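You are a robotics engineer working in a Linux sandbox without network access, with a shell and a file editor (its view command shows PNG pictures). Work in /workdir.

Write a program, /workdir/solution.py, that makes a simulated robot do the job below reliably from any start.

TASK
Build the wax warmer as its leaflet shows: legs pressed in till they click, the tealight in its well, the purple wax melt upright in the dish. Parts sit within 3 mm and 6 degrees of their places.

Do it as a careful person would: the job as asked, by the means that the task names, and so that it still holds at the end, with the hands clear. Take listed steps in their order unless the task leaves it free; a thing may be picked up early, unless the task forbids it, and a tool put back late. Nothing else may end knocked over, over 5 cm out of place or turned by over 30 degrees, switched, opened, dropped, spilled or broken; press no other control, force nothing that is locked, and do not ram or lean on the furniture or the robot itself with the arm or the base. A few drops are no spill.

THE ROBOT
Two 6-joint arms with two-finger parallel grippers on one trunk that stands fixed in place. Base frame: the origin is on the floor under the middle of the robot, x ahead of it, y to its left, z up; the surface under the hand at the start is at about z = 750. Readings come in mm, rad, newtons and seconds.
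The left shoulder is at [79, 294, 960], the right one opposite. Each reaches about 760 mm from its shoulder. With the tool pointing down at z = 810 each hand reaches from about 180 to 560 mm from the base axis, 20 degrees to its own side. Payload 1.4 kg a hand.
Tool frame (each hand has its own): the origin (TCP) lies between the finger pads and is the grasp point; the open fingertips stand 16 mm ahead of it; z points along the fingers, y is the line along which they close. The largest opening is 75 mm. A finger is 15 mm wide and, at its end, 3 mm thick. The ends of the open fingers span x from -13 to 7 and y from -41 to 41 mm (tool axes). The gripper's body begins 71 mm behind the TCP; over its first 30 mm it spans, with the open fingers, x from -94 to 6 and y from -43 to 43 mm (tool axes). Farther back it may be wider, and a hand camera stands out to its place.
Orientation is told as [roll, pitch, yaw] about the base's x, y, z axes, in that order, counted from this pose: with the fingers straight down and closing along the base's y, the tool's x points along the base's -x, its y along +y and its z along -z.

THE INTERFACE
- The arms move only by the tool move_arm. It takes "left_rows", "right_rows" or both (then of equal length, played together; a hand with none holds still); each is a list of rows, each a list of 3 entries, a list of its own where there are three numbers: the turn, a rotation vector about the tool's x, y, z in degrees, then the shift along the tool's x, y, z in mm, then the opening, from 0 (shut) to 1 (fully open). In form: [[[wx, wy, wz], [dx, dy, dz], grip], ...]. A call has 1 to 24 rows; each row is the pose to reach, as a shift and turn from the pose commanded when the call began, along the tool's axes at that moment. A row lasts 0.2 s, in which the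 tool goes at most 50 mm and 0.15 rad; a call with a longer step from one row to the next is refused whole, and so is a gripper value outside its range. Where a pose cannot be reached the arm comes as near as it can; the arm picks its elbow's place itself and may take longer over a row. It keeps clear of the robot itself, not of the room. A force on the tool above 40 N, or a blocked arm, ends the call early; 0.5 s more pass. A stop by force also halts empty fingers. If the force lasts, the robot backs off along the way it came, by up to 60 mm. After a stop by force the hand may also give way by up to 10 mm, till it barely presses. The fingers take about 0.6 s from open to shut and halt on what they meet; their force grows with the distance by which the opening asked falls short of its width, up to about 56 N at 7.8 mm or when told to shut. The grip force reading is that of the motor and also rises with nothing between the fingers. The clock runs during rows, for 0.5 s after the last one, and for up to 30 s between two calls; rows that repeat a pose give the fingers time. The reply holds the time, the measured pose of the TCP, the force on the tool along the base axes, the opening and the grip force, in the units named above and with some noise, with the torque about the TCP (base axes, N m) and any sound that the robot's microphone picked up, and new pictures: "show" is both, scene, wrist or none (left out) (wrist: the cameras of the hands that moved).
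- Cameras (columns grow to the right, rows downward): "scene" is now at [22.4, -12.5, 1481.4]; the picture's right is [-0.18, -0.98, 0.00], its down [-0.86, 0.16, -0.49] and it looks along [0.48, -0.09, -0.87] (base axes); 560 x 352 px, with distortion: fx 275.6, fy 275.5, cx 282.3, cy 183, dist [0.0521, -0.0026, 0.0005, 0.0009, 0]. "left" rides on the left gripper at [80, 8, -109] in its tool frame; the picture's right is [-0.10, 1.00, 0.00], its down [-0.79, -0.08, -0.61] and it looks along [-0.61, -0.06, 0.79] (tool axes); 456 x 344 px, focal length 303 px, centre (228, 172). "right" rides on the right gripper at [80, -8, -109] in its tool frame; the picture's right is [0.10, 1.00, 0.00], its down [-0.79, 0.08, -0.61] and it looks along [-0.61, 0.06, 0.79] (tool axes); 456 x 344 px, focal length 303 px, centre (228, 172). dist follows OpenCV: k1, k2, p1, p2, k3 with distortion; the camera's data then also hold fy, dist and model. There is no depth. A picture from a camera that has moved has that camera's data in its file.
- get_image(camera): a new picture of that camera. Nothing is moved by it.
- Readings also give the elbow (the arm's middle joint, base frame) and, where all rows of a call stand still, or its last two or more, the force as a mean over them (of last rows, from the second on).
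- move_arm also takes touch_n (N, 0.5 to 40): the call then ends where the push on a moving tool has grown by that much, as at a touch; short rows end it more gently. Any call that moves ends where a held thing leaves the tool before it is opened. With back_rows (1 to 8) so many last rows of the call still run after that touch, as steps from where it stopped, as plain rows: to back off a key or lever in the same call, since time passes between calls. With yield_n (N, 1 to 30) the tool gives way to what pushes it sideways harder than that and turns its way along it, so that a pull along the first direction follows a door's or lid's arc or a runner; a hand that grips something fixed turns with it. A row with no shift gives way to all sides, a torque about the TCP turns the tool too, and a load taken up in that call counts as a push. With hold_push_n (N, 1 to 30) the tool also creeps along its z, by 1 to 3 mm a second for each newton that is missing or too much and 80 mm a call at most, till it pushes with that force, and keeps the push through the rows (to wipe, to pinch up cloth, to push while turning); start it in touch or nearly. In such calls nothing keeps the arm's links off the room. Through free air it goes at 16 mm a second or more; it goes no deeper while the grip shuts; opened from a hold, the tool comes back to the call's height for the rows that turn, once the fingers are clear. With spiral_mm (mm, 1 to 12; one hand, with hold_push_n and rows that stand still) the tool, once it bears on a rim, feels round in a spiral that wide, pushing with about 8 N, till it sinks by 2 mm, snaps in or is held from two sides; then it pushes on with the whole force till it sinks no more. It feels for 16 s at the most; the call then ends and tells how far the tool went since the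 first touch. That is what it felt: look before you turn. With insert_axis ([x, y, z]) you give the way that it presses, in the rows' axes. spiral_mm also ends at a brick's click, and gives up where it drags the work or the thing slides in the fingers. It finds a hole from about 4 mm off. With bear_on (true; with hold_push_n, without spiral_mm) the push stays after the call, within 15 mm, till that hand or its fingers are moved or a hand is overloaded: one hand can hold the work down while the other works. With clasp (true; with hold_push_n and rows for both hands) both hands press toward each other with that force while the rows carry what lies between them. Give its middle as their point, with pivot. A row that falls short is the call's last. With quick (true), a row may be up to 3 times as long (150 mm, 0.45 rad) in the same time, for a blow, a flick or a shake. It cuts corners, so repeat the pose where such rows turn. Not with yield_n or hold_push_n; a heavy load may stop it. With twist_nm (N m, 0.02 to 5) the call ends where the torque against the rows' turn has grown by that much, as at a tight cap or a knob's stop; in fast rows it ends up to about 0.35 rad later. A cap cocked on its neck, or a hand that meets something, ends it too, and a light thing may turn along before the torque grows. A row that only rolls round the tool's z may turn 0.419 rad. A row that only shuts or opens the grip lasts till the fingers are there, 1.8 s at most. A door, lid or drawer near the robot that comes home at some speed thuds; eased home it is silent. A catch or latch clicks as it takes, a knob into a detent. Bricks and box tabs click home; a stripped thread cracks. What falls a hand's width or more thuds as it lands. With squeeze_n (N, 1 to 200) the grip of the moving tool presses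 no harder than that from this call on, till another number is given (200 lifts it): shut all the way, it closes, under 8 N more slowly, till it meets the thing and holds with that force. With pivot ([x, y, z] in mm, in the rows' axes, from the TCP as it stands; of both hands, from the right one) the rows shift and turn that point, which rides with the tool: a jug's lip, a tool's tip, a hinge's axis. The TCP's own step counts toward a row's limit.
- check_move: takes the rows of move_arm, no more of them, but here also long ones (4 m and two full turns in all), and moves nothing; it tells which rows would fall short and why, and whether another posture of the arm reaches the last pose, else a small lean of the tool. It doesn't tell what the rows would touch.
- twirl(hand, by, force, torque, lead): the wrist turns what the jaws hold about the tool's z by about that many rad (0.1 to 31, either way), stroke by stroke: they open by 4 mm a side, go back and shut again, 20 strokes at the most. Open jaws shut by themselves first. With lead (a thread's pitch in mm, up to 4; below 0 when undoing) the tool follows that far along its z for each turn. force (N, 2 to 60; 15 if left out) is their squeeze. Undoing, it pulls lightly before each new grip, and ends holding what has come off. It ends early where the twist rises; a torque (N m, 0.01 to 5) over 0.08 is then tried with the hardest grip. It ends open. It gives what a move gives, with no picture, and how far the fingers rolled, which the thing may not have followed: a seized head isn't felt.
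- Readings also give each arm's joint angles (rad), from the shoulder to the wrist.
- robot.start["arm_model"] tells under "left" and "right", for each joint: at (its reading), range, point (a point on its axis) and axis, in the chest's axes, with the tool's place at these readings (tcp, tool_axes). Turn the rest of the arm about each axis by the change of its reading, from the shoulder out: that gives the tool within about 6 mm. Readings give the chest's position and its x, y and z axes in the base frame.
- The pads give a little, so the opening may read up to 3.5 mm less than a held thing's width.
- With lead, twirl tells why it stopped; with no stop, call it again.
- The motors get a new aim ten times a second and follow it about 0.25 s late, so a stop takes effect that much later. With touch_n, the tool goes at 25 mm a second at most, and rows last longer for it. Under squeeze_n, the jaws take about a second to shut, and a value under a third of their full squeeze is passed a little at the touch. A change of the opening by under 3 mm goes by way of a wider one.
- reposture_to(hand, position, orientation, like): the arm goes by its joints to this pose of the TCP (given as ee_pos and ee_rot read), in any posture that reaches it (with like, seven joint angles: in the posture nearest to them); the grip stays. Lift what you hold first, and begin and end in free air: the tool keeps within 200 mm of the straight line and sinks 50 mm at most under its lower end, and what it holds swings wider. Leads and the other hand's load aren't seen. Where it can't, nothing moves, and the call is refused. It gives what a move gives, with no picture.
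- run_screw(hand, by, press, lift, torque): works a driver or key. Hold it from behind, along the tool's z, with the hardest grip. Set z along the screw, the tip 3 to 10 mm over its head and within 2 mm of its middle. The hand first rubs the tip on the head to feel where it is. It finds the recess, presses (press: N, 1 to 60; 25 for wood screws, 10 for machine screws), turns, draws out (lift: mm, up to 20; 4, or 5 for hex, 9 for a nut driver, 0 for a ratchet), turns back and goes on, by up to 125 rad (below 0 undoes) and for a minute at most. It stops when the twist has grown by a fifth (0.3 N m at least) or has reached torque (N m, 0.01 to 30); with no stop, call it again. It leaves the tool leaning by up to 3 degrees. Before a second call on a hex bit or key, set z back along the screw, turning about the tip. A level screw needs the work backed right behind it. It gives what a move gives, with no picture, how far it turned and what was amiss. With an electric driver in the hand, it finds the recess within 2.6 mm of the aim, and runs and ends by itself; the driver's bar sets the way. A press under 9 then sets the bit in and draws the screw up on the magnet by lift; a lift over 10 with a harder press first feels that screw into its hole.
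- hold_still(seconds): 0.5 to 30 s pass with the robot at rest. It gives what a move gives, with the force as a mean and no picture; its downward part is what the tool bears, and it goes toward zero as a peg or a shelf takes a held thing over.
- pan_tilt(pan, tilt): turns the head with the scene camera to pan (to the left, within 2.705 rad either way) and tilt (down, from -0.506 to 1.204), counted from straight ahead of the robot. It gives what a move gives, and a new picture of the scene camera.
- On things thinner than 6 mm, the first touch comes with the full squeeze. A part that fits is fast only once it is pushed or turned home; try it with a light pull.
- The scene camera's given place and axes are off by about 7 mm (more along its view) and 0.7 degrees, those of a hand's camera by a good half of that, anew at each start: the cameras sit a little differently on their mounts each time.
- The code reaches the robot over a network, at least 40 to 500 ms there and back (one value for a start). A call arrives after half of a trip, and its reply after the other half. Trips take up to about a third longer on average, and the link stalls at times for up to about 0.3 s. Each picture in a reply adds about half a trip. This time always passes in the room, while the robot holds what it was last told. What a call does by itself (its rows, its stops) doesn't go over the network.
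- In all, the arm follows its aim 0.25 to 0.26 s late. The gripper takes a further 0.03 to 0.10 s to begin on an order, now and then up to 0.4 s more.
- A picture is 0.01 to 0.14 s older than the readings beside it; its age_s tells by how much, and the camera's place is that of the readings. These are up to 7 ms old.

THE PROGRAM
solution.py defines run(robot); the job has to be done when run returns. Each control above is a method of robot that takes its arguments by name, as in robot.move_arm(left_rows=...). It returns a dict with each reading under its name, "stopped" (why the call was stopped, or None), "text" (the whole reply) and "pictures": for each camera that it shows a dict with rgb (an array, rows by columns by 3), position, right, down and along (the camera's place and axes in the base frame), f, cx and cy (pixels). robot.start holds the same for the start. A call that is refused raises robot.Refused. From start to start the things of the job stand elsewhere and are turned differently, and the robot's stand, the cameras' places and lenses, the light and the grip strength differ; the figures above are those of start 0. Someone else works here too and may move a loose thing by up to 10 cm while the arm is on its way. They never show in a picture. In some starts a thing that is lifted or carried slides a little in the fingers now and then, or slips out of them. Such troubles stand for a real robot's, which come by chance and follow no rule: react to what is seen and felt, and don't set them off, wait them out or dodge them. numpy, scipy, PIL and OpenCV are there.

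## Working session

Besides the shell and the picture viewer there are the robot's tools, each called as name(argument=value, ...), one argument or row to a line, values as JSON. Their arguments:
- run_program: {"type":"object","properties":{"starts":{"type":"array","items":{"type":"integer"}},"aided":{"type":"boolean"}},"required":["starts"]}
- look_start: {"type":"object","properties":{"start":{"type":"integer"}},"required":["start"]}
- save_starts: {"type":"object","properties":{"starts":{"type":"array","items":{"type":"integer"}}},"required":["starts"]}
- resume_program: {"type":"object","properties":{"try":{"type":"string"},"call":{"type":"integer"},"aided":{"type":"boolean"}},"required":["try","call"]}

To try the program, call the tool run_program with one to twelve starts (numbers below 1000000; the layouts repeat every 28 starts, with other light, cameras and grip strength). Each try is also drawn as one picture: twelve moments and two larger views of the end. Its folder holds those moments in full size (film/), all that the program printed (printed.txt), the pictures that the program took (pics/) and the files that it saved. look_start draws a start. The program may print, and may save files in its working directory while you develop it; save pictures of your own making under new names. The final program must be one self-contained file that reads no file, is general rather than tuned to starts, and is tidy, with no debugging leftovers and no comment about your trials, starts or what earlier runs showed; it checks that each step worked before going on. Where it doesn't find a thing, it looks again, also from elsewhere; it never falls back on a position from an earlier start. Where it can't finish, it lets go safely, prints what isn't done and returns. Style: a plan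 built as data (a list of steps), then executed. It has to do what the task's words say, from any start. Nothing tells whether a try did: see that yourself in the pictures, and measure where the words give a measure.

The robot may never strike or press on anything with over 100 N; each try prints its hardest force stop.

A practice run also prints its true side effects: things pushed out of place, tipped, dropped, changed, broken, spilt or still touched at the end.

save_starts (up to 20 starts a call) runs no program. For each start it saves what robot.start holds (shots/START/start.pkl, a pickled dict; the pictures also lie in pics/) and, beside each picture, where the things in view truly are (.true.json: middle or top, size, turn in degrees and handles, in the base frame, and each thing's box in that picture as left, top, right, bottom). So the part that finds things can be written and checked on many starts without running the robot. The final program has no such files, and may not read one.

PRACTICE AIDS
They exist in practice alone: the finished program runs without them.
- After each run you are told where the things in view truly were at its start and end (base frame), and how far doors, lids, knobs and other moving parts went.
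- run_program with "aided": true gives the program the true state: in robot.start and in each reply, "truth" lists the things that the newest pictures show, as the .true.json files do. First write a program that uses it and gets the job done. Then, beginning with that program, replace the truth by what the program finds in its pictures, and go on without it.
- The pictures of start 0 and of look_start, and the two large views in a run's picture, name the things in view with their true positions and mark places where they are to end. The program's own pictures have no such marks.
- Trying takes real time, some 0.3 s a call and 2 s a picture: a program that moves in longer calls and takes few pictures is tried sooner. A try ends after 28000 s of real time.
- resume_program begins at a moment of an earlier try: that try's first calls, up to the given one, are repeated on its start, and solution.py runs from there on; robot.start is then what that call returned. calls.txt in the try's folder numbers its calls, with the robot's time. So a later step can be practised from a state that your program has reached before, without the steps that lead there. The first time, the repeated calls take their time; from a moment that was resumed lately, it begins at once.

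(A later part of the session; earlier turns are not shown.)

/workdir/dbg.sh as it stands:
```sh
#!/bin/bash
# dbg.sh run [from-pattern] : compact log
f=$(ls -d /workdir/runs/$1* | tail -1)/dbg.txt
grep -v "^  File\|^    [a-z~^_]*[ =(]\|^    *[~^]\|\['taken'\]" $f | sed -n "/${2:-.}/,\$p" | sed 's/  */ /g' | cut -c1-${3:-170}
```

```bash
cd /workdir && ls && wc -l src/*.py && ./dbg.sh 040_start96 | head -80
```

```text
core.py
dbg.sh
dev
ed.py
inj.sh
mk.sh
mont.py
pics
runs
shots
show.py
solution.py
src
src_v1
src_v2
src_v3
src_v4
src_v5
start0
v
  103 src/a_geometry.py
  204 src/b_shapes.py
   93 src/c_belief.py
  284 src/d_arm.py
  289 src/e_vision.py
  159 src/f_plan.py
  261 src/g_scene.py
  503 src/h_job.py
 1896 total
 pic #0 l left(106 98 d6.3)
 pic #0 r right(102 100 d2.9)
survey cpu 1
 #1 l n6 p [ 302.2 396.4 1059.5] F [-1 0 -1] w 74.9 
 #2 l n8 p [ 190.4 527.4 1061.4] F [1 0 0] w 74.9 
 #3 r n5 p [ 313.1 -238.9 1059.7] F [0 0 0] w 75.1 
 #4 r n16 p [ 188.8 -527. 1058.5] F [ 0 0 -1] w 75.1 
 pic #5 s [white 0.02 0.02]
 pic #7 s [white 0.08 0.06]
 pic #9 s [white 0.00 0.00]
 pic #11 s [white 0.00 0.00]
 #12 l n13 p [ 318.3 299.8 1054. ] F [1 1 0] w 74.9 
 pic #13 l [white 0.39 0.35]
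 #14 l n13 p [ 190.9 530.9 1063.9] F [0 1 0] w 74.9 
 #15 l n19 p [ 285.3 174.2 1058.7] F [1 0 0] w 74.9 
 pic #16 l [white 0.15 0.15]
 #17 l n19 p [ 190.4 532.5 1058.4] F [1 1 0] w 74.9 
 #18 r n13 p [ 322.1 -298.1 1059.6] F [0 0 0] w 75.1 
 pic #19 r [white 0.70 0.59] leafl!(40 25 d0.0) [green 0.98 0.33] base(66 100 d14.0) base(107 100 d0.6) [wood 0.75 0.57] leg b(16 69 d4.2) [black 0.32 0.22] [white 0.86 0
 #20 r n13 p [ 188.4 -522.7 1048.1] F [0 1 0] w 75.1 
 #21 r n19 p [ 286.1 -174.3 1055.3] F [-1 -1 0] w 75.1 
 pic #22 r [black 0.85 0.21] ring(83 82 d1.3) [purple 0.00 0.00]
MISHAP cannot find the melt
back_off cpu 16
 #23 l n9 p [ 189. 530.9 1129.2] F [ 0 -1 -1] w 74.9 
survey cpu 16
 #24 r n19 p [ 189.5 -524.9 1047.6] F [0 0 1] w 75.1 
 pic #26 s base(79 100 d13.3) leg b(12 58 d0.6) ring(49 100 d2.1) dish!(38 5 d0.0) [white 0.01 0.00] teali!(16 43 d0.0) [wax 0.51 0.41] teali!(16 0 d0.0) [purple 0.15 0.0
 pic #28 s dish!(38 0 d0.0) [white 0.01 0.00] [purple 0.19 0.00]
 pic #30 s dish!(39 4 d0.0) [white 0.01 0.00] [purple 0.14 0.00]
 pic #32 s dish!(38 0 d0.0) [white 0.01 0.00] [purple 0.15 0.00]
MISHAP the left arm has no free way
back_off cpu 21
 #33 l n9 p [ 186.7 531.9 1201.5] F [0 0 2] w 74.9 
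survey cpu 21
 #34 l n6 p [ 185.4 530.2 1056.2] F [1 1 1] w 74.9 
 pic #36 s base(79 99 d0.1) leg b!(12 50 d0.0) [wood 0.33 0.32] ring(49 100 d0.3) dish!(38 0 d0.0) [white 0.01 0.00] teali!(16 0 d0.0) [wax 0.51 0.41] [purple 0.13 0.00]
 pic #38 s leg b(11 64 d8.1) dish!(38 5 d0.0) [white 0.01 0.00] [purple 0.16 0.00]
 pic #40 s dish!(39 4 d0.0) [white 0.01 0.00] [purple 0.15 0.00]
 pic #42 s dish!(38 5 d0.0) [white 0.01 0.00] [purple 0.14 0.00]
MISHAP the left arm has no free way
back_off cpu 30
 #43 l n9 p [ 185. 530.3 1128.5] F [1 1 2] w 74.9 
survey cpu 30
 pic #45 s base(79 100 d5.1) leg b!(12 50 d0.0) [wood 0.33 0.32] ring(49 100 d0.4) dish!(38 0 d0.0) [white 0.01 0.00] teali!(16 0 d0.0) [wax 0.49 0.41] [purple 0.16 0.00]
 pic #47 s leg b(11 82 d6.5) dish!(38 5 d0.0) [white 0.01 0.00] [purple 0.17 0.00]
 pic #49 s dish!(39 4 d0.0) [white 0.01 0.00] [purple 0.17 0.00]
 pic #51 s dish!(38 0 d0.0) [white 0.01 0.00] [purple 0.17 0.00]
MISHAP the left arm has no free way
back_off cpu 38
 #52 l n9 p [ 184.7 529.4 1201.1] F [0 0 0] w 74.9 
survey cpu 38
 #53 l n6 p [ 186.5 529.6 1055.9] F [2 0 1] w 74.9 
 pic #55 s base(79 100 d4.4) leg b!(12 58 d0.0) [wood 0.34 0.32] ring(49 100 d0.2) dish!(38 0 d0.0) [white 0.01 0.00] teali!(16 0 d0.0) [wax 0.50 0.42] [purple 0.16 0.00]
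 pic #57 s leg b(11 82 d5.3) dish!(38 0 d0.0) [white 0.01 0.00] [purple 0.22 0.00]
 pic #59 s dish!(39 0 d0.0) [white 0.02 0.00] [purple 0.17 0.00]
 pic #61 s dish!(38 0 d0.0) [white 0.01 0.00] [purple 0.16 0.00]
MISHAP the left arm has no free way
back_off cpu 46
 #62 l n9 p [ 186.3 530. 1127.9] F [ 0 0 -1] w 74.9 
survey cpu 46
 pic #64 s base(79 99 d3.9) leg b!(12 50 d0.0) [wood 0.34 0.32] ring(49 100 d0.0) dish!(38 0 d0.0) [white 0.01 0.00] teali!(16 0 d0.0) [wax 0.52 0.42] [purple 0.14 0.00]
 pic #66 s leg b(11 73 d4.5) dish!(38 9 d0.0) [white 0.01 0.00] [purple 0.17 0.00]
 pic #68 s dish!(39 4 d0.0) [white 0.01 0.00] [purple 0.17 0.00]
 pic #70 s dish!(38 0 d0.0) [white 0.01 0.00] [purple 0.14 0.00]
MISHAP the left arm has no free way
back_off cpu 55
 #71 l n9 p [ 186.9 530.4 1200.4] F [ 0 1 -1] w 74.9 
survey cpu 55
 #72 l n6 p [ 181.7 530.2 1057.2] F [0 0 0] w 74.9 
 pic #74 s base(79 100 d3.2) leg b!(12 50 d0.0) [wood 0.34 0.32] ring(49 100 d0.8) dish!(38 5 d0.0) [white 0.01 0.00] teali!(16 0 d0.0) [wax 0.50 0.45] [purple 0.14 0.00]
 pic #76 s leg b(11 82 d3.8) dish!(38 5 d0.0) [white 0.01 0.00] [purple 0.16 0.00]
 pic #78 s dish!(39 4 d0.0) [white 0.01 0.00] [purple 0.17 0.00]
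 pic #80 s dish!(38 0 d0.0) [white 0.01 0.00] [purple 0.17 0.00]
MISHAP the left arm has no free way
back_off cpu 64
 #81 l n9 p [ 181.8 531.7 1129.4] F [ 0 -1 -1] w 74.9 
survey cpu 64
 pic #83 s base(79 100 d2.9) leg b!(12 42 d0.0) [wood 0.33 0.32] ring(49 100 d0.2) dish!(38 0 d0.0) [white 0.01 0.00] teali!(16 0 d0.0) [wax 0.51 0.43] [purple 0.14 0.00]
 pic #85 s leg b(11 73 d3.2) dish!(38 5 d0.0) [white 0.01 0.00] [purple 0.19 0.00]
```

```bash
cd /workdir && cat src/a_geometry.py src/b_shapes.py
```

```text
"""Build the wax warmer: tealight, three legs, ring, dish and melt on the base.

The arms are soft and their readings are some degrees off, so one Kalman filter holds the errors of
the arms and cameras together with the poses of all things, and every picture corrects it through
the outlines of the known shapes. One hand carries a part while the other watches from the side.
Lengths are in mm, angles in rad.
"""
import re
from collections import namedtuple
from dataclasses import dataclass
from functools import lru_cache
from itertools import chain, product

import cv2
import numpy as np

TABLE = 750.0
UP = np.array([0.0, 0.0, 1.0])
DEG = np.pi / 180


class Mishap(Exception):
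    """A step did not go as it should."""


SETBACKS = (Mishap, ArithmeticError, LookupError, ValueError, cv2.error)


# ---------------------------------------------------------------- geometry

def unit(v):
    return v / np.maximum(np.linalg.norm(v, axis=-1, keepdims=True), 1e-9)


def wrap(angle, period=2 * np.pi):
    return (angle + period / 2) % period - period / 2


def rotation(vector):
    return cv2.Rodrigues(np.array(vector, float))[0]


def rotation_vector(R):
    axis = np.array([R[2, 1] - R[1, 2], R[0, 2] - R[2, 0], R[1, 0] - R[0, 1]])
    return unit(axis) * np.arctan2(np.linalg.norm(axis), np.trace(R) - 1)


def rx(angle):
    c, s = np.cos(angle), np.sin(angle)
    return np.array([[1, 0, 0], [0, c, -s], [0, s, c]])


def ry(angle):
    c, s = np.cos(angle), np.sin(angle)
    return np.array([[c, 0, s], [0, 1, 0], [-s, 0, c]])


def rz(angle):
    c, s = np.cos(angle), np.sin(angle)
    return np.array([[c, -s, 0], [s, c, 0], [0, 0, 1]])


def frame(R=np.eye(3), position=(0, 0, 0)):
    T = np.eye(4)
    T[:3, :3], T[:3, 3] = R, position
    return T


def invert(T):
    return frame(T[:3, :3].T, -T[:3, :3].T @ T[:3, 3])


def apply(T, points):
    return np.asarray(points, float) @ T[:3, :3].T + T[:3, 3]


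def shifted(T, shift):
    return frame(T[:3, :3], T[:3, 3] + shift)


def raised(T, height):
    return shifted(T, height * UP)


def yaw_of(T):
    return np.arctan2(T[1, 0], T[0, 0])


def bearing_of(T):
    """The way that the z axis leans."""
    return np.arctan2(T[1, 2], T[0, 2])


def tilt_of(T):
    return np.arccos(np.clip(T[2, 2], -1, 1))


def adjoint(T):
    """Takes a small turn and shift in the axes of T to a twist about the origin."""
    R, p = T[:3, :3], T[:3, 3]
    return np.block([[R, np.zeros((3, 3))], [np.cross(p, R.T).T, R]])


# ---------------------------------------------------------------- shapes

# How the colour's shares change on crossing an edge inwards; ANY takes every change.
GREEN, PURPLE, WAX = (-1.5, 1.5, 0), (0.5, -1, 0.5), (0.5, 0.5, -1)
BRASS, WOOD, ANY = (0.5, 0.1, -0.6), (1.5, -0.9, -0.6), (0, 0, 0)
DARK, LIGHT = (-0.4, -0.5, -0.1), (0.4, 0.5, 0.1)

# Limits of log(R/G), log(B/G) and log(G), each counted from the colour of the table.
COLOURS = {
    'table': ((-0.09, 0.08), (-0.14, 0.07), (-0.7, 0.35)),
    'green': ((-0.8, -0.22), (-0.2, 0.2), (-0.9, 0.6)),
    'black': ((-0.2, 0.1), (0.0, 0.4), (-2.6, -0.6)),
    'white': ((-0.13, 0.04), (0.08, 0.3), (-0.35, 0.9)),
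    'purple': ((0.15, 1.2), (0.35, 1.8), (-1.6, 0.4)),
    'wax': ((-0.15, 0.33), (-1.4, -0.17), (-0.15, 0.9)),
    'wood': ((0.1, 0.7), (-2.0, -0.16), (-1.0, 0.3)),
}

# trace(eye, pixels per mm) gives the points, tangents and inward directions of an edge.
# A keyed edge shows the spin; a faint one helps a fit but need not show.
Edge = namedtuple('Edge', 'trace tint faint keyed', defaults=[False, False])


def corner(eye, points, wall, face, part):
    """Of a sharp edge: what stands out as an 'outline', shows as a 'crease', or is the 'border' of its face."""
    sight = unit(eye - points)
    on_wall, on_face = (wall * sight).sum(1), sight @ face
    keep = {'outline': (on_wall * on_face < 0) & (abs(on_wall) > 0.08),
            'crease': (on_wall > 0.15) & (on_face > 0.1), 'border': on_face > 0.1}[part]
    inward = -wall - face if part == 'outline' else -wall
    return points[keep], np.cross(wall, face)[keep], inward[keep]


def rim(radius, z, tint, part='outline', up=1, out=1, centre=(0, 0), faint=False):
    def trace(eye, scale):
        turn = np.linspace(0, 2 * np.pi, int(np.clip(1.8 * radius * scale, 14, 80)), endpoint=False)
        radial = np.stack([np.cos(turn), np.sin(turn), 0 * turn], 1)
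        return corner(eye, radius * radial + [*centre, z], out * radial, up * UP, part)
    return Edge(trace, tint, faint, any(centre))


def flank(r0, z0, r1, z1, tint, faint=False):
    def trace(eye, scale):
        slope, away = (r1 - r0) / (z1 - z0), np.hypot(eye[0], eye[1])
        cosine = (r0 + slope * (eye[2] - z0)) / max(away, 1e-6)
        share = np.tile(np.linspace(0.12, 0.88, int((z1 - z0) * scale / 5) + 1), 2 * (abs(cosine) < 0.9))
        sides = np.repeat([1, -1], len(share) // 2)
        turn = np.arctan2(eye[1], eye[0]) + sides * np.arccos(np.clip(cosine, -1, 1))
        radial = np.stack([np.cos(turn), np.sin(turn), 0 * turn], 1)
        along = slope * radial + UP
        return r0 * radial + z0 * UP + (z1 - z0) * share[:, None] * along, along, -radial
    return Edge(trace, tint, faint)


def line(a, b, inward, tint, ledge=False):
    a, b = np.array(a, float), np.array(b, float)

    def trace(eye, scale):
        count = int(np.clip(np.linalg.norm(b - a) * scale / 4, 3, 20))
        points = a + np.linspace(0.12, 0.88, count)[:, None] * (b - a)
        inwards = np.tile(np.array(inward, float), (count, 1))
        if ledge:
            return corner(eye, points, -inwards, UP, 'outline')
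        return points, np.tile(b - a, (count, 1)), inwards
    return Edge(trace, tint)


def tubes(*parts):
    """Distance from a stack of tubes, each given as (inner radius, outer radius, bottom, top)."""
    def distance(p):
        r, z = np.hypot(p[..., 0], p[..., 1]), p[..., 2]
        gaps = [(np.maximum(r - outer, (inner or -99) - r), np.maximum(low - z, z - high))
                for inner, outer, low, high in parts]
        return np.min([np.where((a > 0) & (b > 0), np.hypot(a, b), np.maximum(a, b)) for a, b in gaps], 0)
    return distance


def box(half_x, half_y, height):
    return lambda p: np.max(abs(p - [0, 0, height / 2]) - [half_x, half_y, height / 2], -1)


def easel(p):
    return np.max([abs(p[..., 1]) - 210, (abs(p[..., 0]) - 100 + p[..., 2] * 0.36) * 0.94, p[..., 2] - 267], 0)


def disc(outer, inner=0):
    return lambda x, y: (np.hypot(x, y) < outer) & (np.hypot(x, y) >= inner)


def strip(x0, x1, half_y):
    return lambda x, y: (x > x0) & (x < x1) & (abs(y) < half_y)


# A thing seen from above: its colour (None: any but the table's), the patch that has it, the patch's height, the headings to try,
# and how far back the table shows round it.
Mark = namedtuple('Mark', 'colour patch height headings back', defaults=[(0,), np.inf])
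# Width between the fingers, opening on the way, heights of the fingertips on an upright part and on a tipped one,
# distance from the axis, force.
Grip = namedtuple('Grip', 'width opening tips waist offset squeeze')


@dataclass(eq=False)
class Shape:
    name: str
    radius: float
    height: float
    distance: object
    edges: list
    mark: Mark = None
    grip: Grip = None
    rests: tuple = ()              # tilt in degrees and height of the middle, for each way to lie on the table
    sidelong: list = None          # other edges to go by when its top barely shows, or to tell how it lies

    @property
    def keyed(self):
        return any(edge.keyed for edge in self.edges)

    @property
    def hull(self):
        return np.array([(self.radius * np.cos(turn), self.radius * np.sin(turn), z)
                         for turn in np.arange(0, 360, 30) * DEG for z in np.linspace(0, self.height, 5)])

    def lying(self, heading, tilt, middle):
        R = rz(heading) @ ry(tilt * DEG)
        return frame(R, middle - R @ UP * self.height / 2)


HOLES = [(41 * np.cos(a * DEG), 41 * np.sin(a * DEG)) for a in (90, 210, 330)]

BASE = Shape('base', 55, 22, tubes((0, 55, 0, 17), (21, 55, 0, 21.5)),
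             [rim(55, 22, GREEN), rim(55, 22, LIGHT, 'crease'), flank(55, 2, 55, 20, GREEN),
              rim(19.1, 18.35, LIGHT, faint=True)] + [rim(3.95, 21.7, DARK, 'border', centre=hole) for hole in HOLES],
             Mark('green', disc(54), 13))
TEALIGHT = Shape('tealight', 19, 16, tubes((0, 18.8, 0, 15.8)),
                 [rim(17.4, 16.3, WAX, 'border'), rim(19, 0, ANY, up=-1, faint=True), flank(19, 1, 19, 15, ANY, True)],
                 Mark('wax', disc(16), 16), Grip(38, 66, (7,), 8, 0, 14), ((0, 8), (90, 19), (180, 8)),
                 [rim(17.4, 16.3, WAX, 'border'), rim(19, 16, ANY), rim(19, 0, ANY, up=-1), flank(19, 0, 19, 16, ANY),
                  rim(19, 0, ANY, 'crease', up=-1, faint=True)])
LEG = Shape('leg', 6, 98, tubes((0, 5.6, 11, 86), (0, 3.8, 0, 11), (0, 2, 86, 97)),
            [flank(5.7, 12, 5.7, 85, BRASS), rim(5.7, 11, BRASS, up=-1), rim(5.7, 85.9, ANY),
             flank(2.3, 89, 2.3, 94, ANY), flank(3.8, 1, 3.8, 8, BRASS), rim(3.5, 0, BRASS, up=-1)],
            Mark('wood', strip(-42, 42, 5), 6, np.arange(-90, 90, 6) * DEG), Grip(12, 40, (44, 60), 52, 0, 200), ((90, 5.7),))
RING = Shape('ring', 51, 8, tubes((24.5, 50.6, 0, 7.7)),
             [rim(50.55, 8, DARK), rim(24.55, 8, DARK, out=-1), rim(50.55, 8, LIGHT, 'crease', faint=True),
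              rim(50.55, 0, DARK, up=-1, faint=True), rim(24.55, 0, DARK, up=-1, out=-1, faint=True)]
             + [rim(3.4, 7.8, ANY, 'border', centre=hole) for hole in HOLES],
             Mark('black', disc(50, 26), 18), Grip(27, 48, (1,), 4, 37.2, 40), ((0, 4),))
DISH = Shape('dish', 29, 26, tubes((26.2, 28.8, 14, 25.8), (22.5, 25, 8, 14), (19, 21, 3, 8), (0, 19, 0, 3)),
             [rim(29, 26, ANY, 'border'), rim(26, 26, LIGHT, out=-1), rim(29, 14, ANY, up=-1, faint=True),
              rim(17.8, 3.4, ANY, faint=True), flank(29, 14, 29, 26, ANY, True)],
             Mark('white', disc(27), 18), Grip(58, 75, (16.5,), 19, 0, 18), ((0, 13), (80, 27), (180, 13)))
MELT = Shape('melt', 15, 24, tubes((0, 11, 0, 12), (0, 12.6, 12, 23.8)),
             [rim(14.5, 24, PURPLE), rim(14.5, 24, ANY, 'crease', faint=True), rim(11, 0, PURPLE, up=-1),
              flank(11, 0, 14.5, 24, PURPLE)],
             Mark('purple', disc(14), 15), Grip(29.5, 56, (15,), 21, 0, 12), ((0, 12), (82, 12.6), (180, 12)))
BLOCK = Shape('leg block', 80, 22, box(28, 75, 22),
              [line((28 * s, -75, 22), (28 * s, 75, 22), (-s, 0, 0), WOOD, True) for s in (1, -1)]
              + [line((-28, 75 * s, 22), (28, 75 * s, 22), (0, -s, 0), WOOD, True) for s in (1, -1)],
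              Mark('wood', strip(-32, 32, 75), 12, np.arange(-90, 90, 7.5) * DEG))
REST = Shape('ring rest', 59, 14, tubes((0, 56, 0, 13.5)), [])
LEAFLET = Shape('leaflet', 232, 265, easel,
                [line((-97, -210, 4), (-97, 210, 4), (0.36, 0, 1), (-0.3, 0, 1))]
                + [line((-96, 210 * s, 4), (-30, 210 * s, 187), (0, -s, 0), (-0.3, 0, 1)) for s in (1, -1)],
                Mark('white', strip(-97, -60, 210), 0, np.arange(-20, 21, 4) * DEG, -60))


def finger_edges(width):
    """The outline of both fingers as the hand's own camera sees it, in tool axes."""
    edges = []
    for s in (1, -1):
        y = s * width / 2
        edges += [line((-8.3, y, 16), (-35.7, y, -24), (1, 0, 0), DARK),
                  line((6.25, y, 16), (-8.3, y, 16), (0, 0, -1), DARK),
                  line((6.25, y + s * 1.6, 16), (6.25, y + s * 6.25, -10), (0, -s, 0), DARK),
                  line((6.25, y + s * 8.2, -16), (6.25, y + s * 14.95, -32), (0, -s, 0), DARK)]
    return edges


def finger_thickness(z):
    return np.interp(z, (-62, -32, -16, -10, 16), (30, 15, 8.3, 6.3, 2.5))


def gripper_distance(p, width):
    """Distance of points in tool axes from the fingers and the gripper's body."""
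    x, y, z = p[..., 0], abs(p[..., 1]) - width / 2, p[..., 2]
    finger = np.max([x - 6.3, 0.8 * (0.75 * (z - 16) - 8.3 - x), -y, y - finger_thickness(z), z - 16, -62 - z], 0)
    body, camera = box(50, 45, 140)(p - [-44, 0, -202]), box(50, 22, 24)(p - [56, 0, -128])
    return np.min([finger, body, camera], 0)


@lru_cache(64)
def gripper_spheres(width):
    """Centres (tool axes) and radii of spheres that fill the gripper, and which are fingertips."""
    spheres = []
    for z, s in product((13.5, 5, -5, -17, -31, -47), (1, -1)):
        half, back = finger_thickness(z) / 2, -8.3 - 0.85 * (16 - z)
        for x in np.linspace(back + half, 6.3 - half, 3 if z > 0 else 5):
            spheres.append((x, s * (width / 2 + half), z, half + 1))
    spheres += [(x, y, z, 20) for x, y, z in product((-75, -44, -13), (-27, 0, 27), (-80, -110))]
    spheres += [(-44, 0, -138, 38), (25, 0, -112, 14), (45, 0, -112, 14), (65, 0, -112, 16), (88, 0, -116, 28)]
    spheres = np.array(spheres, float)
    return spheres[:, :3], spheres[:, 3], spheres[:, 2] > -20
```

```bash
cd /workdir && cat src/c_belief.py src/d_arm.py
```

```text
# ---------------------------------------------------------------- what is believed about arms and things

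class Belief:
    """Mean and covariance of all errors."""
    SIZE = 144

    def __init__(self):
        self.mean, self.cov, self.used = np.zeros(self.SIZE), np.zeros((self.SIZE, self.SIZE)), 0

    def add(self, sigma, mean=0.0):
        at = slice(self.used, self.used + len(sigma))
        self.used = at.stop
        self.reset(at, sigma, mean)
        return at

    def reset(self, at, sigma, mean=0.0):
        self.fade(at, 0.0, sigma)
        self.mean[at] = mean

    def fade(self, at, keep, sigma):
        """Keep only a share of what is known about some errors."""
        self.mean[at] *= keep
        self.cov[at] *= keep
        self.cov[:, at] *= keep
        self.cov[at, at] += (1 - keep ** 2) * np.diag(np.square(sigma))


class Body:
    """A frame that rides on another one, or stands in the room, with six errors: turn, then shift."""

    def __init__(self, belief, shape=None, parent=None, local=None, sigma=np.zeros(6)):
        self.belief, self.shape, self.parent, self.local = belief, shape, parent, local
        self.at, self.lost = belief.add(sigma), local is None

    @property
    def known(self):
        return not self.lost and (self.parent is None or self.parent.known)

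    def save(self):
        return self.parent, self.local, self.lost, self.belief.mean.copy(), self.belief.cov.copy()

    def restore(self, saved):
        self.parent, self.local, self.lost = saved[:3]
        self.belief.mean, self.belief.cov = saved[3].copy(), saved[4].copy()

    def put(self, parent, local, sigma, lost=False):
        self.parent, self.local, self.lost = parent, local, lost
        self.belief.reset(self.at, sigma)

    def relative(self):
        error = self.belief.mean[self.at]
        return self.local @ frame(rotation(error[:3]), error[3:])

    def pose(self):
        return self.relative() if self.parent is None else self.parent.pose() @ self.relative()

    def middle(self):
        return apply(self.pose(), UP * self.shape.height / 2)

    def jacobian(self):
        J = np.zeros((6, Belief.SIZE)) if self.parent is None else self.parent.jacobian()
        J[:, self.at] += adjoint(self.pose())
        return J

    def attach(self, parent):
        """From now on ride on another frame, from the same pose."""
        T, J, belief = self.pose(), self.jacobian(), self.belief
        change = np.eye(Belief.SIZE)
        change[self.at] = adjoint(invert(T)) @ (J if parent is None else J - parent.jacobian())
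        belief.cov = change @ belief.cov @ change.T
        belief.mean[self.at] = 0
        self.parent, self.local = parent, T if parent is None else invert(parent.pose()) @ T

    def loosen(self, sigma, axes=None):
        """Allow for an unknown turn and shift in the given axes, else in the body's own."""
        A = np.eye(6) if axes is None else adjoint(invert(self.pose()) @ axes)
        self.belief.cov[self.at, self.at] += A @ np.diag(np.square(sigma)) @ A.T

    def nudge(self, shift):
        self.belief.mean[self.at][3:] += shift

    def spin_known(self):
        return not self.shape.keyed or self.belief.cov[self.at, self.at][2, 2] < (8 * DEG) ** 2

    def edges(self, eye):
        if self.shape.sidelong and (self.lost or unit(eye - self.shape.height * UP)[2] < 0.25):
            return self.shape.sidelong
        return [edge for edge in self.shape.edges if self.spin_known() or not edge.keyed]

    def distance(self, points):
        return self.shape.distance(apply(invert(self.pose()), points))


# ---------------------------------------------------------------- the arms

TOOL_DOWN = np.diag([-1.0, 1.0, -1.0])
WRIST_TO_TCP = np.array([44, 0, 166.3])
LOWEST = np.array([-2.58, -0.45, 0.24, -1.535, 0.035, -2.059])
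HIGHEST = np.array([2.58, 2.059, 3.054, 1.535, 3.106, 2.059])
STIFFNESS = np.array([80, 80, 80, 10, 10, 10.0])                   # N m per rad
FRICTION = np.array([3.5, 7, 6, 5, 4, 4]) / 1000                   # lag behind the command
OFFSETS = np.array([25, 22, 22, 55, 35, 45]) / 1000                # error of the readings
DRIFT = np.array([2.5, 2.5, 2.5, 3.5, 3.5, 3.5]) / 1000            # error that changes with the posture
FULL_OPENING = 75.0
ANCHOR = np.array([0, 0, 10.0])                                    # the point of the tool that goes on a part's axis


class Arm:
    """Kinematics, errors and motion of one arm. As a frame it is the tool."""
    known = True

    def __init__(self, link, side, belief):
        self.link, self.side, self.belief = link, side, belief
        self.sign = 1 if side == 'left' else -1
        self.shoulder = np.array([60, 300 * self.sign, 960.0])
        self.park = np.array([-1.05, -0.1, 1.6, 1.35, np.pi / 2, 0])
        self.offset = belief.add(OFFSETS)
        self.sag = belief.add(np.array([0, 0.7, 0.7, 4, 5, 0]) / 1000, np.array([0, 1, 0.5, 7, 10, 0]) / 1000)
        self.slack = belief.add(np.full(6, 0.001), np.array([-0.002, 0, 0, 0, 0, 0]))
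        self.drift = belief.add(DRIFT)
        self.reading = self.command = self.read()
        self.way, self.push, self.load = np.zeros((3, 6))
        self.grip, self.held = 1.0, None
        self.unseen = 0                           # looks in a row that have missed what it holds
        self.bumps = self.snags = 0               # how often it has met the room, and the other arm
        self.berth = 30.0                         # room to spare until its errors are known
        self.take_reading()
        self.camera = Body(belief, None, self, invert(self.forward(self.reading)) @ camera_pose(
            link.robot.start['pictures'][side]), [0.006, 0.006, 0.006, 3, 3.5, 5])

    # kinematics

    def chain(self, q):
        """A point on each joint's axis, the axes, and the pose of the tool."""
        s = self.sign
        swing = rz(-s * q[0])
        upper = swing @ ry(q[1])
        fore = upper @ ry(q[2] - np.pi / 2)
        wrist = fore @ ry(q[3] - np.pi / 2)
        palm = wrist @ rx(s * (q[4] - np.pi / 2))
        R = palm @ rz(s * q[5]) @ TOOL_DOWN
        points = np.cumsum([self.shoulder, swing @ [20, 0, 0], upper @ [0, 0, 264], fore @ [245, 0, 60],
                            wrist @ [0, 0, -74], np.zeros(3)], 0)
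        axes = np.array([-s * UP, swing[:, 1], swing[:, 1], swing[:, 1], s * wrist[:, 0], s * palm[:, 2]])
        return points, axes, frame(R, points[-1] + R @ WRIST_TO_TCP)

    def forward(self, q):
        return self.chain(q)[2]

    def inverse(self, T, margin=0.0):
        """Joint angles for a pose of the tool, or None where it is out of reach."""
        w = apply(T, -WRIST_TO_TCP) - self.shoulder
        swing = np.arctan2(w[1], w[0])
        M = rz(-swing) @ T[:3, :3] @ TOOL_DOWN
        pitch = np.arctan2(M[0, 2], M[2, 2])
        out, up = np.hypot(w[0], w[1]) - 20 + 74 * np.sin(pitch), w[2] + 74 * np.cos(pitch)
        upper, fore = 264, np.hypot(245, 60)
        cosine = (out ** 2 + up ** 2 - upper ** 2 - fore ** 2) / (2 * upper * fore)
        if abs(cosine) > 1:
            return None
        bend = np.arccos(cosine)
        lift = np.arctan2(out, up) - np.arctan2(fore * np.sin(bend), upper + fore * cosine)
        elbow = bend + np.arctan2(60, 245)
        q = np.array([-self.sign * swing, lift, elbow, pitch - lift - elbow + np.pi,
                      np.pi / 2 - self.sign * np.arcsin(np.clip(M[1, 2], -1, 1)),
                      self.sign * np.arctan2(M[1, 0], M[1, 1])])
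        return q if (q > LOWEST + margin).all() and (q < HIGHEST - margin).all() else None

    def reach(self, T):
        q = self.inverse(T)
        if q is None:
            raise Mishap(f'the {self.side} hand cannot reach that far')
        return q

    def heading_to(self, point):
        return np.arctan2(*(point - self.shoulder)[1::-1])

    def weight_torque(self, q):
        points, axes, T = self.chain(q)
        centres = np.array([*(points[1:4] + points[2:5]) / 2, points[4], points[4] + T[:3, :3] @ [5, 0, 70]])
        weights = np.outer([1.47, 0.98, 0.47, 0.4, 0.75], -9.81 * UP)
        return np.array([axes[j] @ np.cross(centres - points[j], weights)[max(j - 1, 0):].sum(0) / 1000
                         for j in range(6)])

    # where the hand truly is

    def read(self):
        """The joint angles as read, refined by the finer reading of the tool's place."""
        q = np.delete(np.array(self.link.reply[f'{self.side}_joint angles'], float), 2)
        points, axes, T = self.chain(q)
        J = np.cross(axes, T[:3, 3] - points).T
        return q + J.T @ np.linalg.solve(J @ J.T + 200 ** 2 * np.eye(3), self.link.reply[f'{self.side}_ee_pos'] - T[:3, 3])

    def take_reading(self):
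        before, self.reading = self.reading, self.read()
        self.width = self.link.reply[f'{self.side}_gripper_width']
        self.torque = self.weight_torque(self.reading) + self.load
        self.belief.fade(self.drift, np.exp(-np.linalg.norm(self.reading - before) / 0.8 - 0.005), DRIFT)

    def error(self, torque, way):
        mean = self.belief.mean
        return mean[self.offset] + mean[self.sag] * torque + mean[self.slack] * way + mean[self.drift]

    def joints(self):
        return self.reading + self.error(self.torque, self.way)

    def pose(self):
        return self.forward(self.joints())

    def jacobian(self):
        points, axes, _ = self.chain(self.joints())
        twists, J = np.vstack([axes.T, np.cross(points, axes).T]), np.zeros((6, Belief.SIZE))
        for at, factor in ((self.offset, 1), (self.sag, self.torque), (self.slack, self.way), (self.drift, 1)):
            J[:, at] = twists * factor
        return J

    def grip_axes(self):
        """A frame between the fingertips: y along the line of closing, z as nearly upward as that allows."""
        T = self.pose()
        x = unit(np.cross(T[:3, 1], UP))
        return frame(np.column_stack([x, T[:3, 1], np.cross(x, T[:3, 1])]), apply(T, ANCHOR))

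    def holds(self):
        return self.width > self.held.shape.grip.width - 7 and not self.held.lost

    def edges(self, eye):
        return finger_edges(self.width)

    def distance(self, points):
        return gripper_distance(apply(invert(self.pose()), points), self.width)

    def spheres(self, q, width):
        """Centres and radii of spheres that fill the arm, and which are fingertips."""
        (_, shoulder, elbow, bend, wrist, _), axes, T = self.chain(q)
        centres, radii, tips = gripper_spheres(width)
        crook = elbow + 0.24 * np.cross(bend - elbow, axes[2])
        motor = wrist + 56 * self.sign * axes[4] + 0.15 * (bend - wrist)
        links = np.vstack([np.linspace(shoulder, elbow, 4), np.linspace(crook, bend, 7), (bend + wrist) / 2, wrist, motor])
        return (np.vstack([apply(T, centres), links]), np.r_[radii, np.full(len(links) - 1, 38), 44],
                np.r_[tips, np.zeros(len(links), bool)])

    def trunk_gap(self, q, width):
        """The gap between the gripper and the robot's deck, shoulder and neck, going by the readings."""
        centres, radii, _ = gripper_spheres(width)
        x, y, z = apply(self.forward(q - self.error(self.torque, self.way)), centres).T
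        deck = np.max([x - 168, abs(y) - 440, z - 856], 0)
        posts = np.minimum(np.hypot(x - 60, abs(y) - 300) - 70, np.hypot(x, y) - 50)
        return (np.minimum(deck, posts) - np.where(radii < 30, np.minimum(radii, 14), radii + 9)).min()

    # motion

    def play(self, commands, **options):
        """Play joint commands as the rows of one call. Returns why it was cut short, if it was."""
        steps = [invert(self.forward(self.command)) @ self.forward(q) for q in commands]
        rows = [[(rotation_vector(T[:3, :3]) / DEG).tolist(), T[:3, 3].tolist(), self.grip] for T in steps]
        reply = self.link.call('move_arm', **{f'{self.side}_rows': rows}, **options)
        self.command = commands[-1]
        stop = reply['stopped'] or ('out of reach' if 'out of reach' in reply['text'] else None)
        self.snags += 'meet the other arm' in reply['text']
        if stop:
            self.command, self.load = self.reading + self.push, np.zeros(6)
            self.take_reading()
        return stop

    def send(self, commands, leeway=0.0, **options):
        """Play joint commands. The arm may stall within `leeway` of their end; if it leans on something, it goes back."""
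        trail = [self.command]
        for first in range(0, len(commands), 24):
            trail += commands[first:first + 24]
            stop = self.play(trail[first + 1:], **options)
            if re.search(f'the {self.side} [a-z ]+ leant on', self.link.reply['text']):
                self.bumps += 1
                reached = abs(np.array(trail) - self.reading).max(1).argmin()
                self.play(self.paced(trail[reached::-1][:12], 25.0)[:24])
                raise Mishap(f'the {self.side} arm touched something')
            if stop:
                if 'blocked' not in stop or self.shortfall(commands[-1]) > leeway:
                    raise Mishap(f'the {self.side} arm was {stop}')
                return

    def paced(self, commands, step, ease=True):
        """Rows through joint commands, none of them longer than `step`."""
        corners = np.array([self.command, *commands])
        fine = np.vstack([np.linspace(a, b, 8, endpoint=False) for a, b in zip(corners, corners[1:])] + [corners[-1]])
        poses = [self.forward(q) for q in fine]
        moves = [invert(a) @ b for a, b in zip(poses, poses[1:])]
        length = np.cumsum([0] + [max(np.linalg.norm(T[:3, 3]), 330 * np.linalg.norm(rotation_vector(T[:3, :3])), 1e-6)
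                                  for T in moves])
        share = np.linspace(0, 1, int(length[-1] / step * (1.35 if ease else 1)) + 2)[1:]
        if ease:
            share = share - 0.35 * np.sin(2 * np.pi * share) / (2 * np.pi)
        return list(np.array([np.interp(share * length[-1], length, joint) for joint in fine.T]).T)

    def follow(self, path, step, leeway=0.0):
        """Move through true joint angles, making up for friction and for the errors of the readings."""
        commands, way, before = [], self.way, self.joints()
        for q in path:
            way = np.where(abs(q - before) > 0.004, np.sign(q - before), way)
            push = self.push + FRICTION * (way - self.way)
            commands.append(np.clip(q - self.error(self.weight_torque(q), way) + push, LOWEST, HIGHEST))
            before = q
        rows = self.paced(commands, step)
        self.way, self.push = way, push
        self.send(rows, leeway)

    def shortfall(self, command):
        return np.linalg.norm((self.forward(self.reading + self.push) - self.forward(command))[:3, 3])

    def fly(self, path, step=38.0):
        """Move through free air, where any shortfall is the arm's own."""
        self.follow(path, step, 35.0)
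        lag = np.clip(self.command - self.reading, -0.012, 0.012)
        self.push = (lag + FRICTION * self.way) / 2
        if self.shortfall(self.command) > 7:
            self.command = self.reading + self.push

    def feel(self, path, step):
        """Move close to things, which the hand is not to meet."""
        self.follow(path, step)
        if self.shortfall(self.command) > 14:
            raise Mishap(f'the {self.side} hand met something')
        self.push = np.clip(self.command - self.reading, -0.03, 0.03)

    def line(self, T):
        """Joint angles along the straight line from here to a pose of the tool."""
        start = self.pose()
        turn, shift = rotation_vector(start[:3, :3].T @ T[:3, :3]), T[:3, 3] - start[:3, 3]
        shares = np.linspace(0, 1, int(np.linalg.norm(shift) / 20) + 2)[1:]
        return [self.reach(frame(start[:3, :3] @ rotation(turn * s), start[:3, 3] + shift * s)) for s in shares]

    def settle(self, T, point=np.zeros(3), within=0.6):
        """Come down onto a pose, again if need be: the joints stop alike only after like strokes."""
        q = self.reach(T)
        back = self.reach(raised(T, 7)) - q
        back = np.where(abs(back) > 0.008, back, 0.008 * np.where(abs(back) > 0.001, np.sign(back), 1))
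        for _ in range(4):
            self.feel([q + back, q], 10.0)
            miss = apply(self.pose(), point) - apply(T, point)
            if np.linalg.norm(miss * [1, 1, 0.4]) < within:
                return

    def press(self, T, point, force):
        """Hold the tool at T and push a point of it straight down, by setting each joint off as its spring needs."""
        q = self.reach(T)
        points, axes, _ = self.chain(q)
        self.load = (axes * np.cross(apply(T, point) - points, force * UP)).sum(1) / 1000
        command = q - self.error(self.weight_torque(q) + self.load, self.way) + self.push - self.load / STIFFNESS
        rows = self.paced([np.clip(command, LOWEST, HIGHEST)], 45.0 if force > 12 else 12.0, ease=False)
        self.send(rows, np.inf)

    def set_opening(self, width, **options):
        self.grip = min(width / FULL_OPENING, 1.0)
        self.send([self.command] * 2, **options)


class Link:
    """The robot, with the arms kept up to date on every reply."""

    def __init__(self, robot, belief):
        self.robot, self.reply, self.clicks = robot, robot.start, 0
        self.arms = [Arm(self, side, belief) for side in ('left', 'right')]

    def call(self, control, **arguments):
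        try:
            reply = getattr(self.robot, control)(**arguments)
        except self.robot.Refused as refusal:
            raise Mishap(f'{control} was refused: {refusal}') from refusal
        self.clicks += any(sound in reply.get('heard', '') for sound in ('snap', 'click'))
        if 'left_joint angles' in reply:
            self.reply = reply
            for arm in self.arms:
                arm.take_reading()
                if arm.held and f'({arm.side} hand): the held thing left' in reply['text']:
                    arm.held.lost = True
        return reply
```

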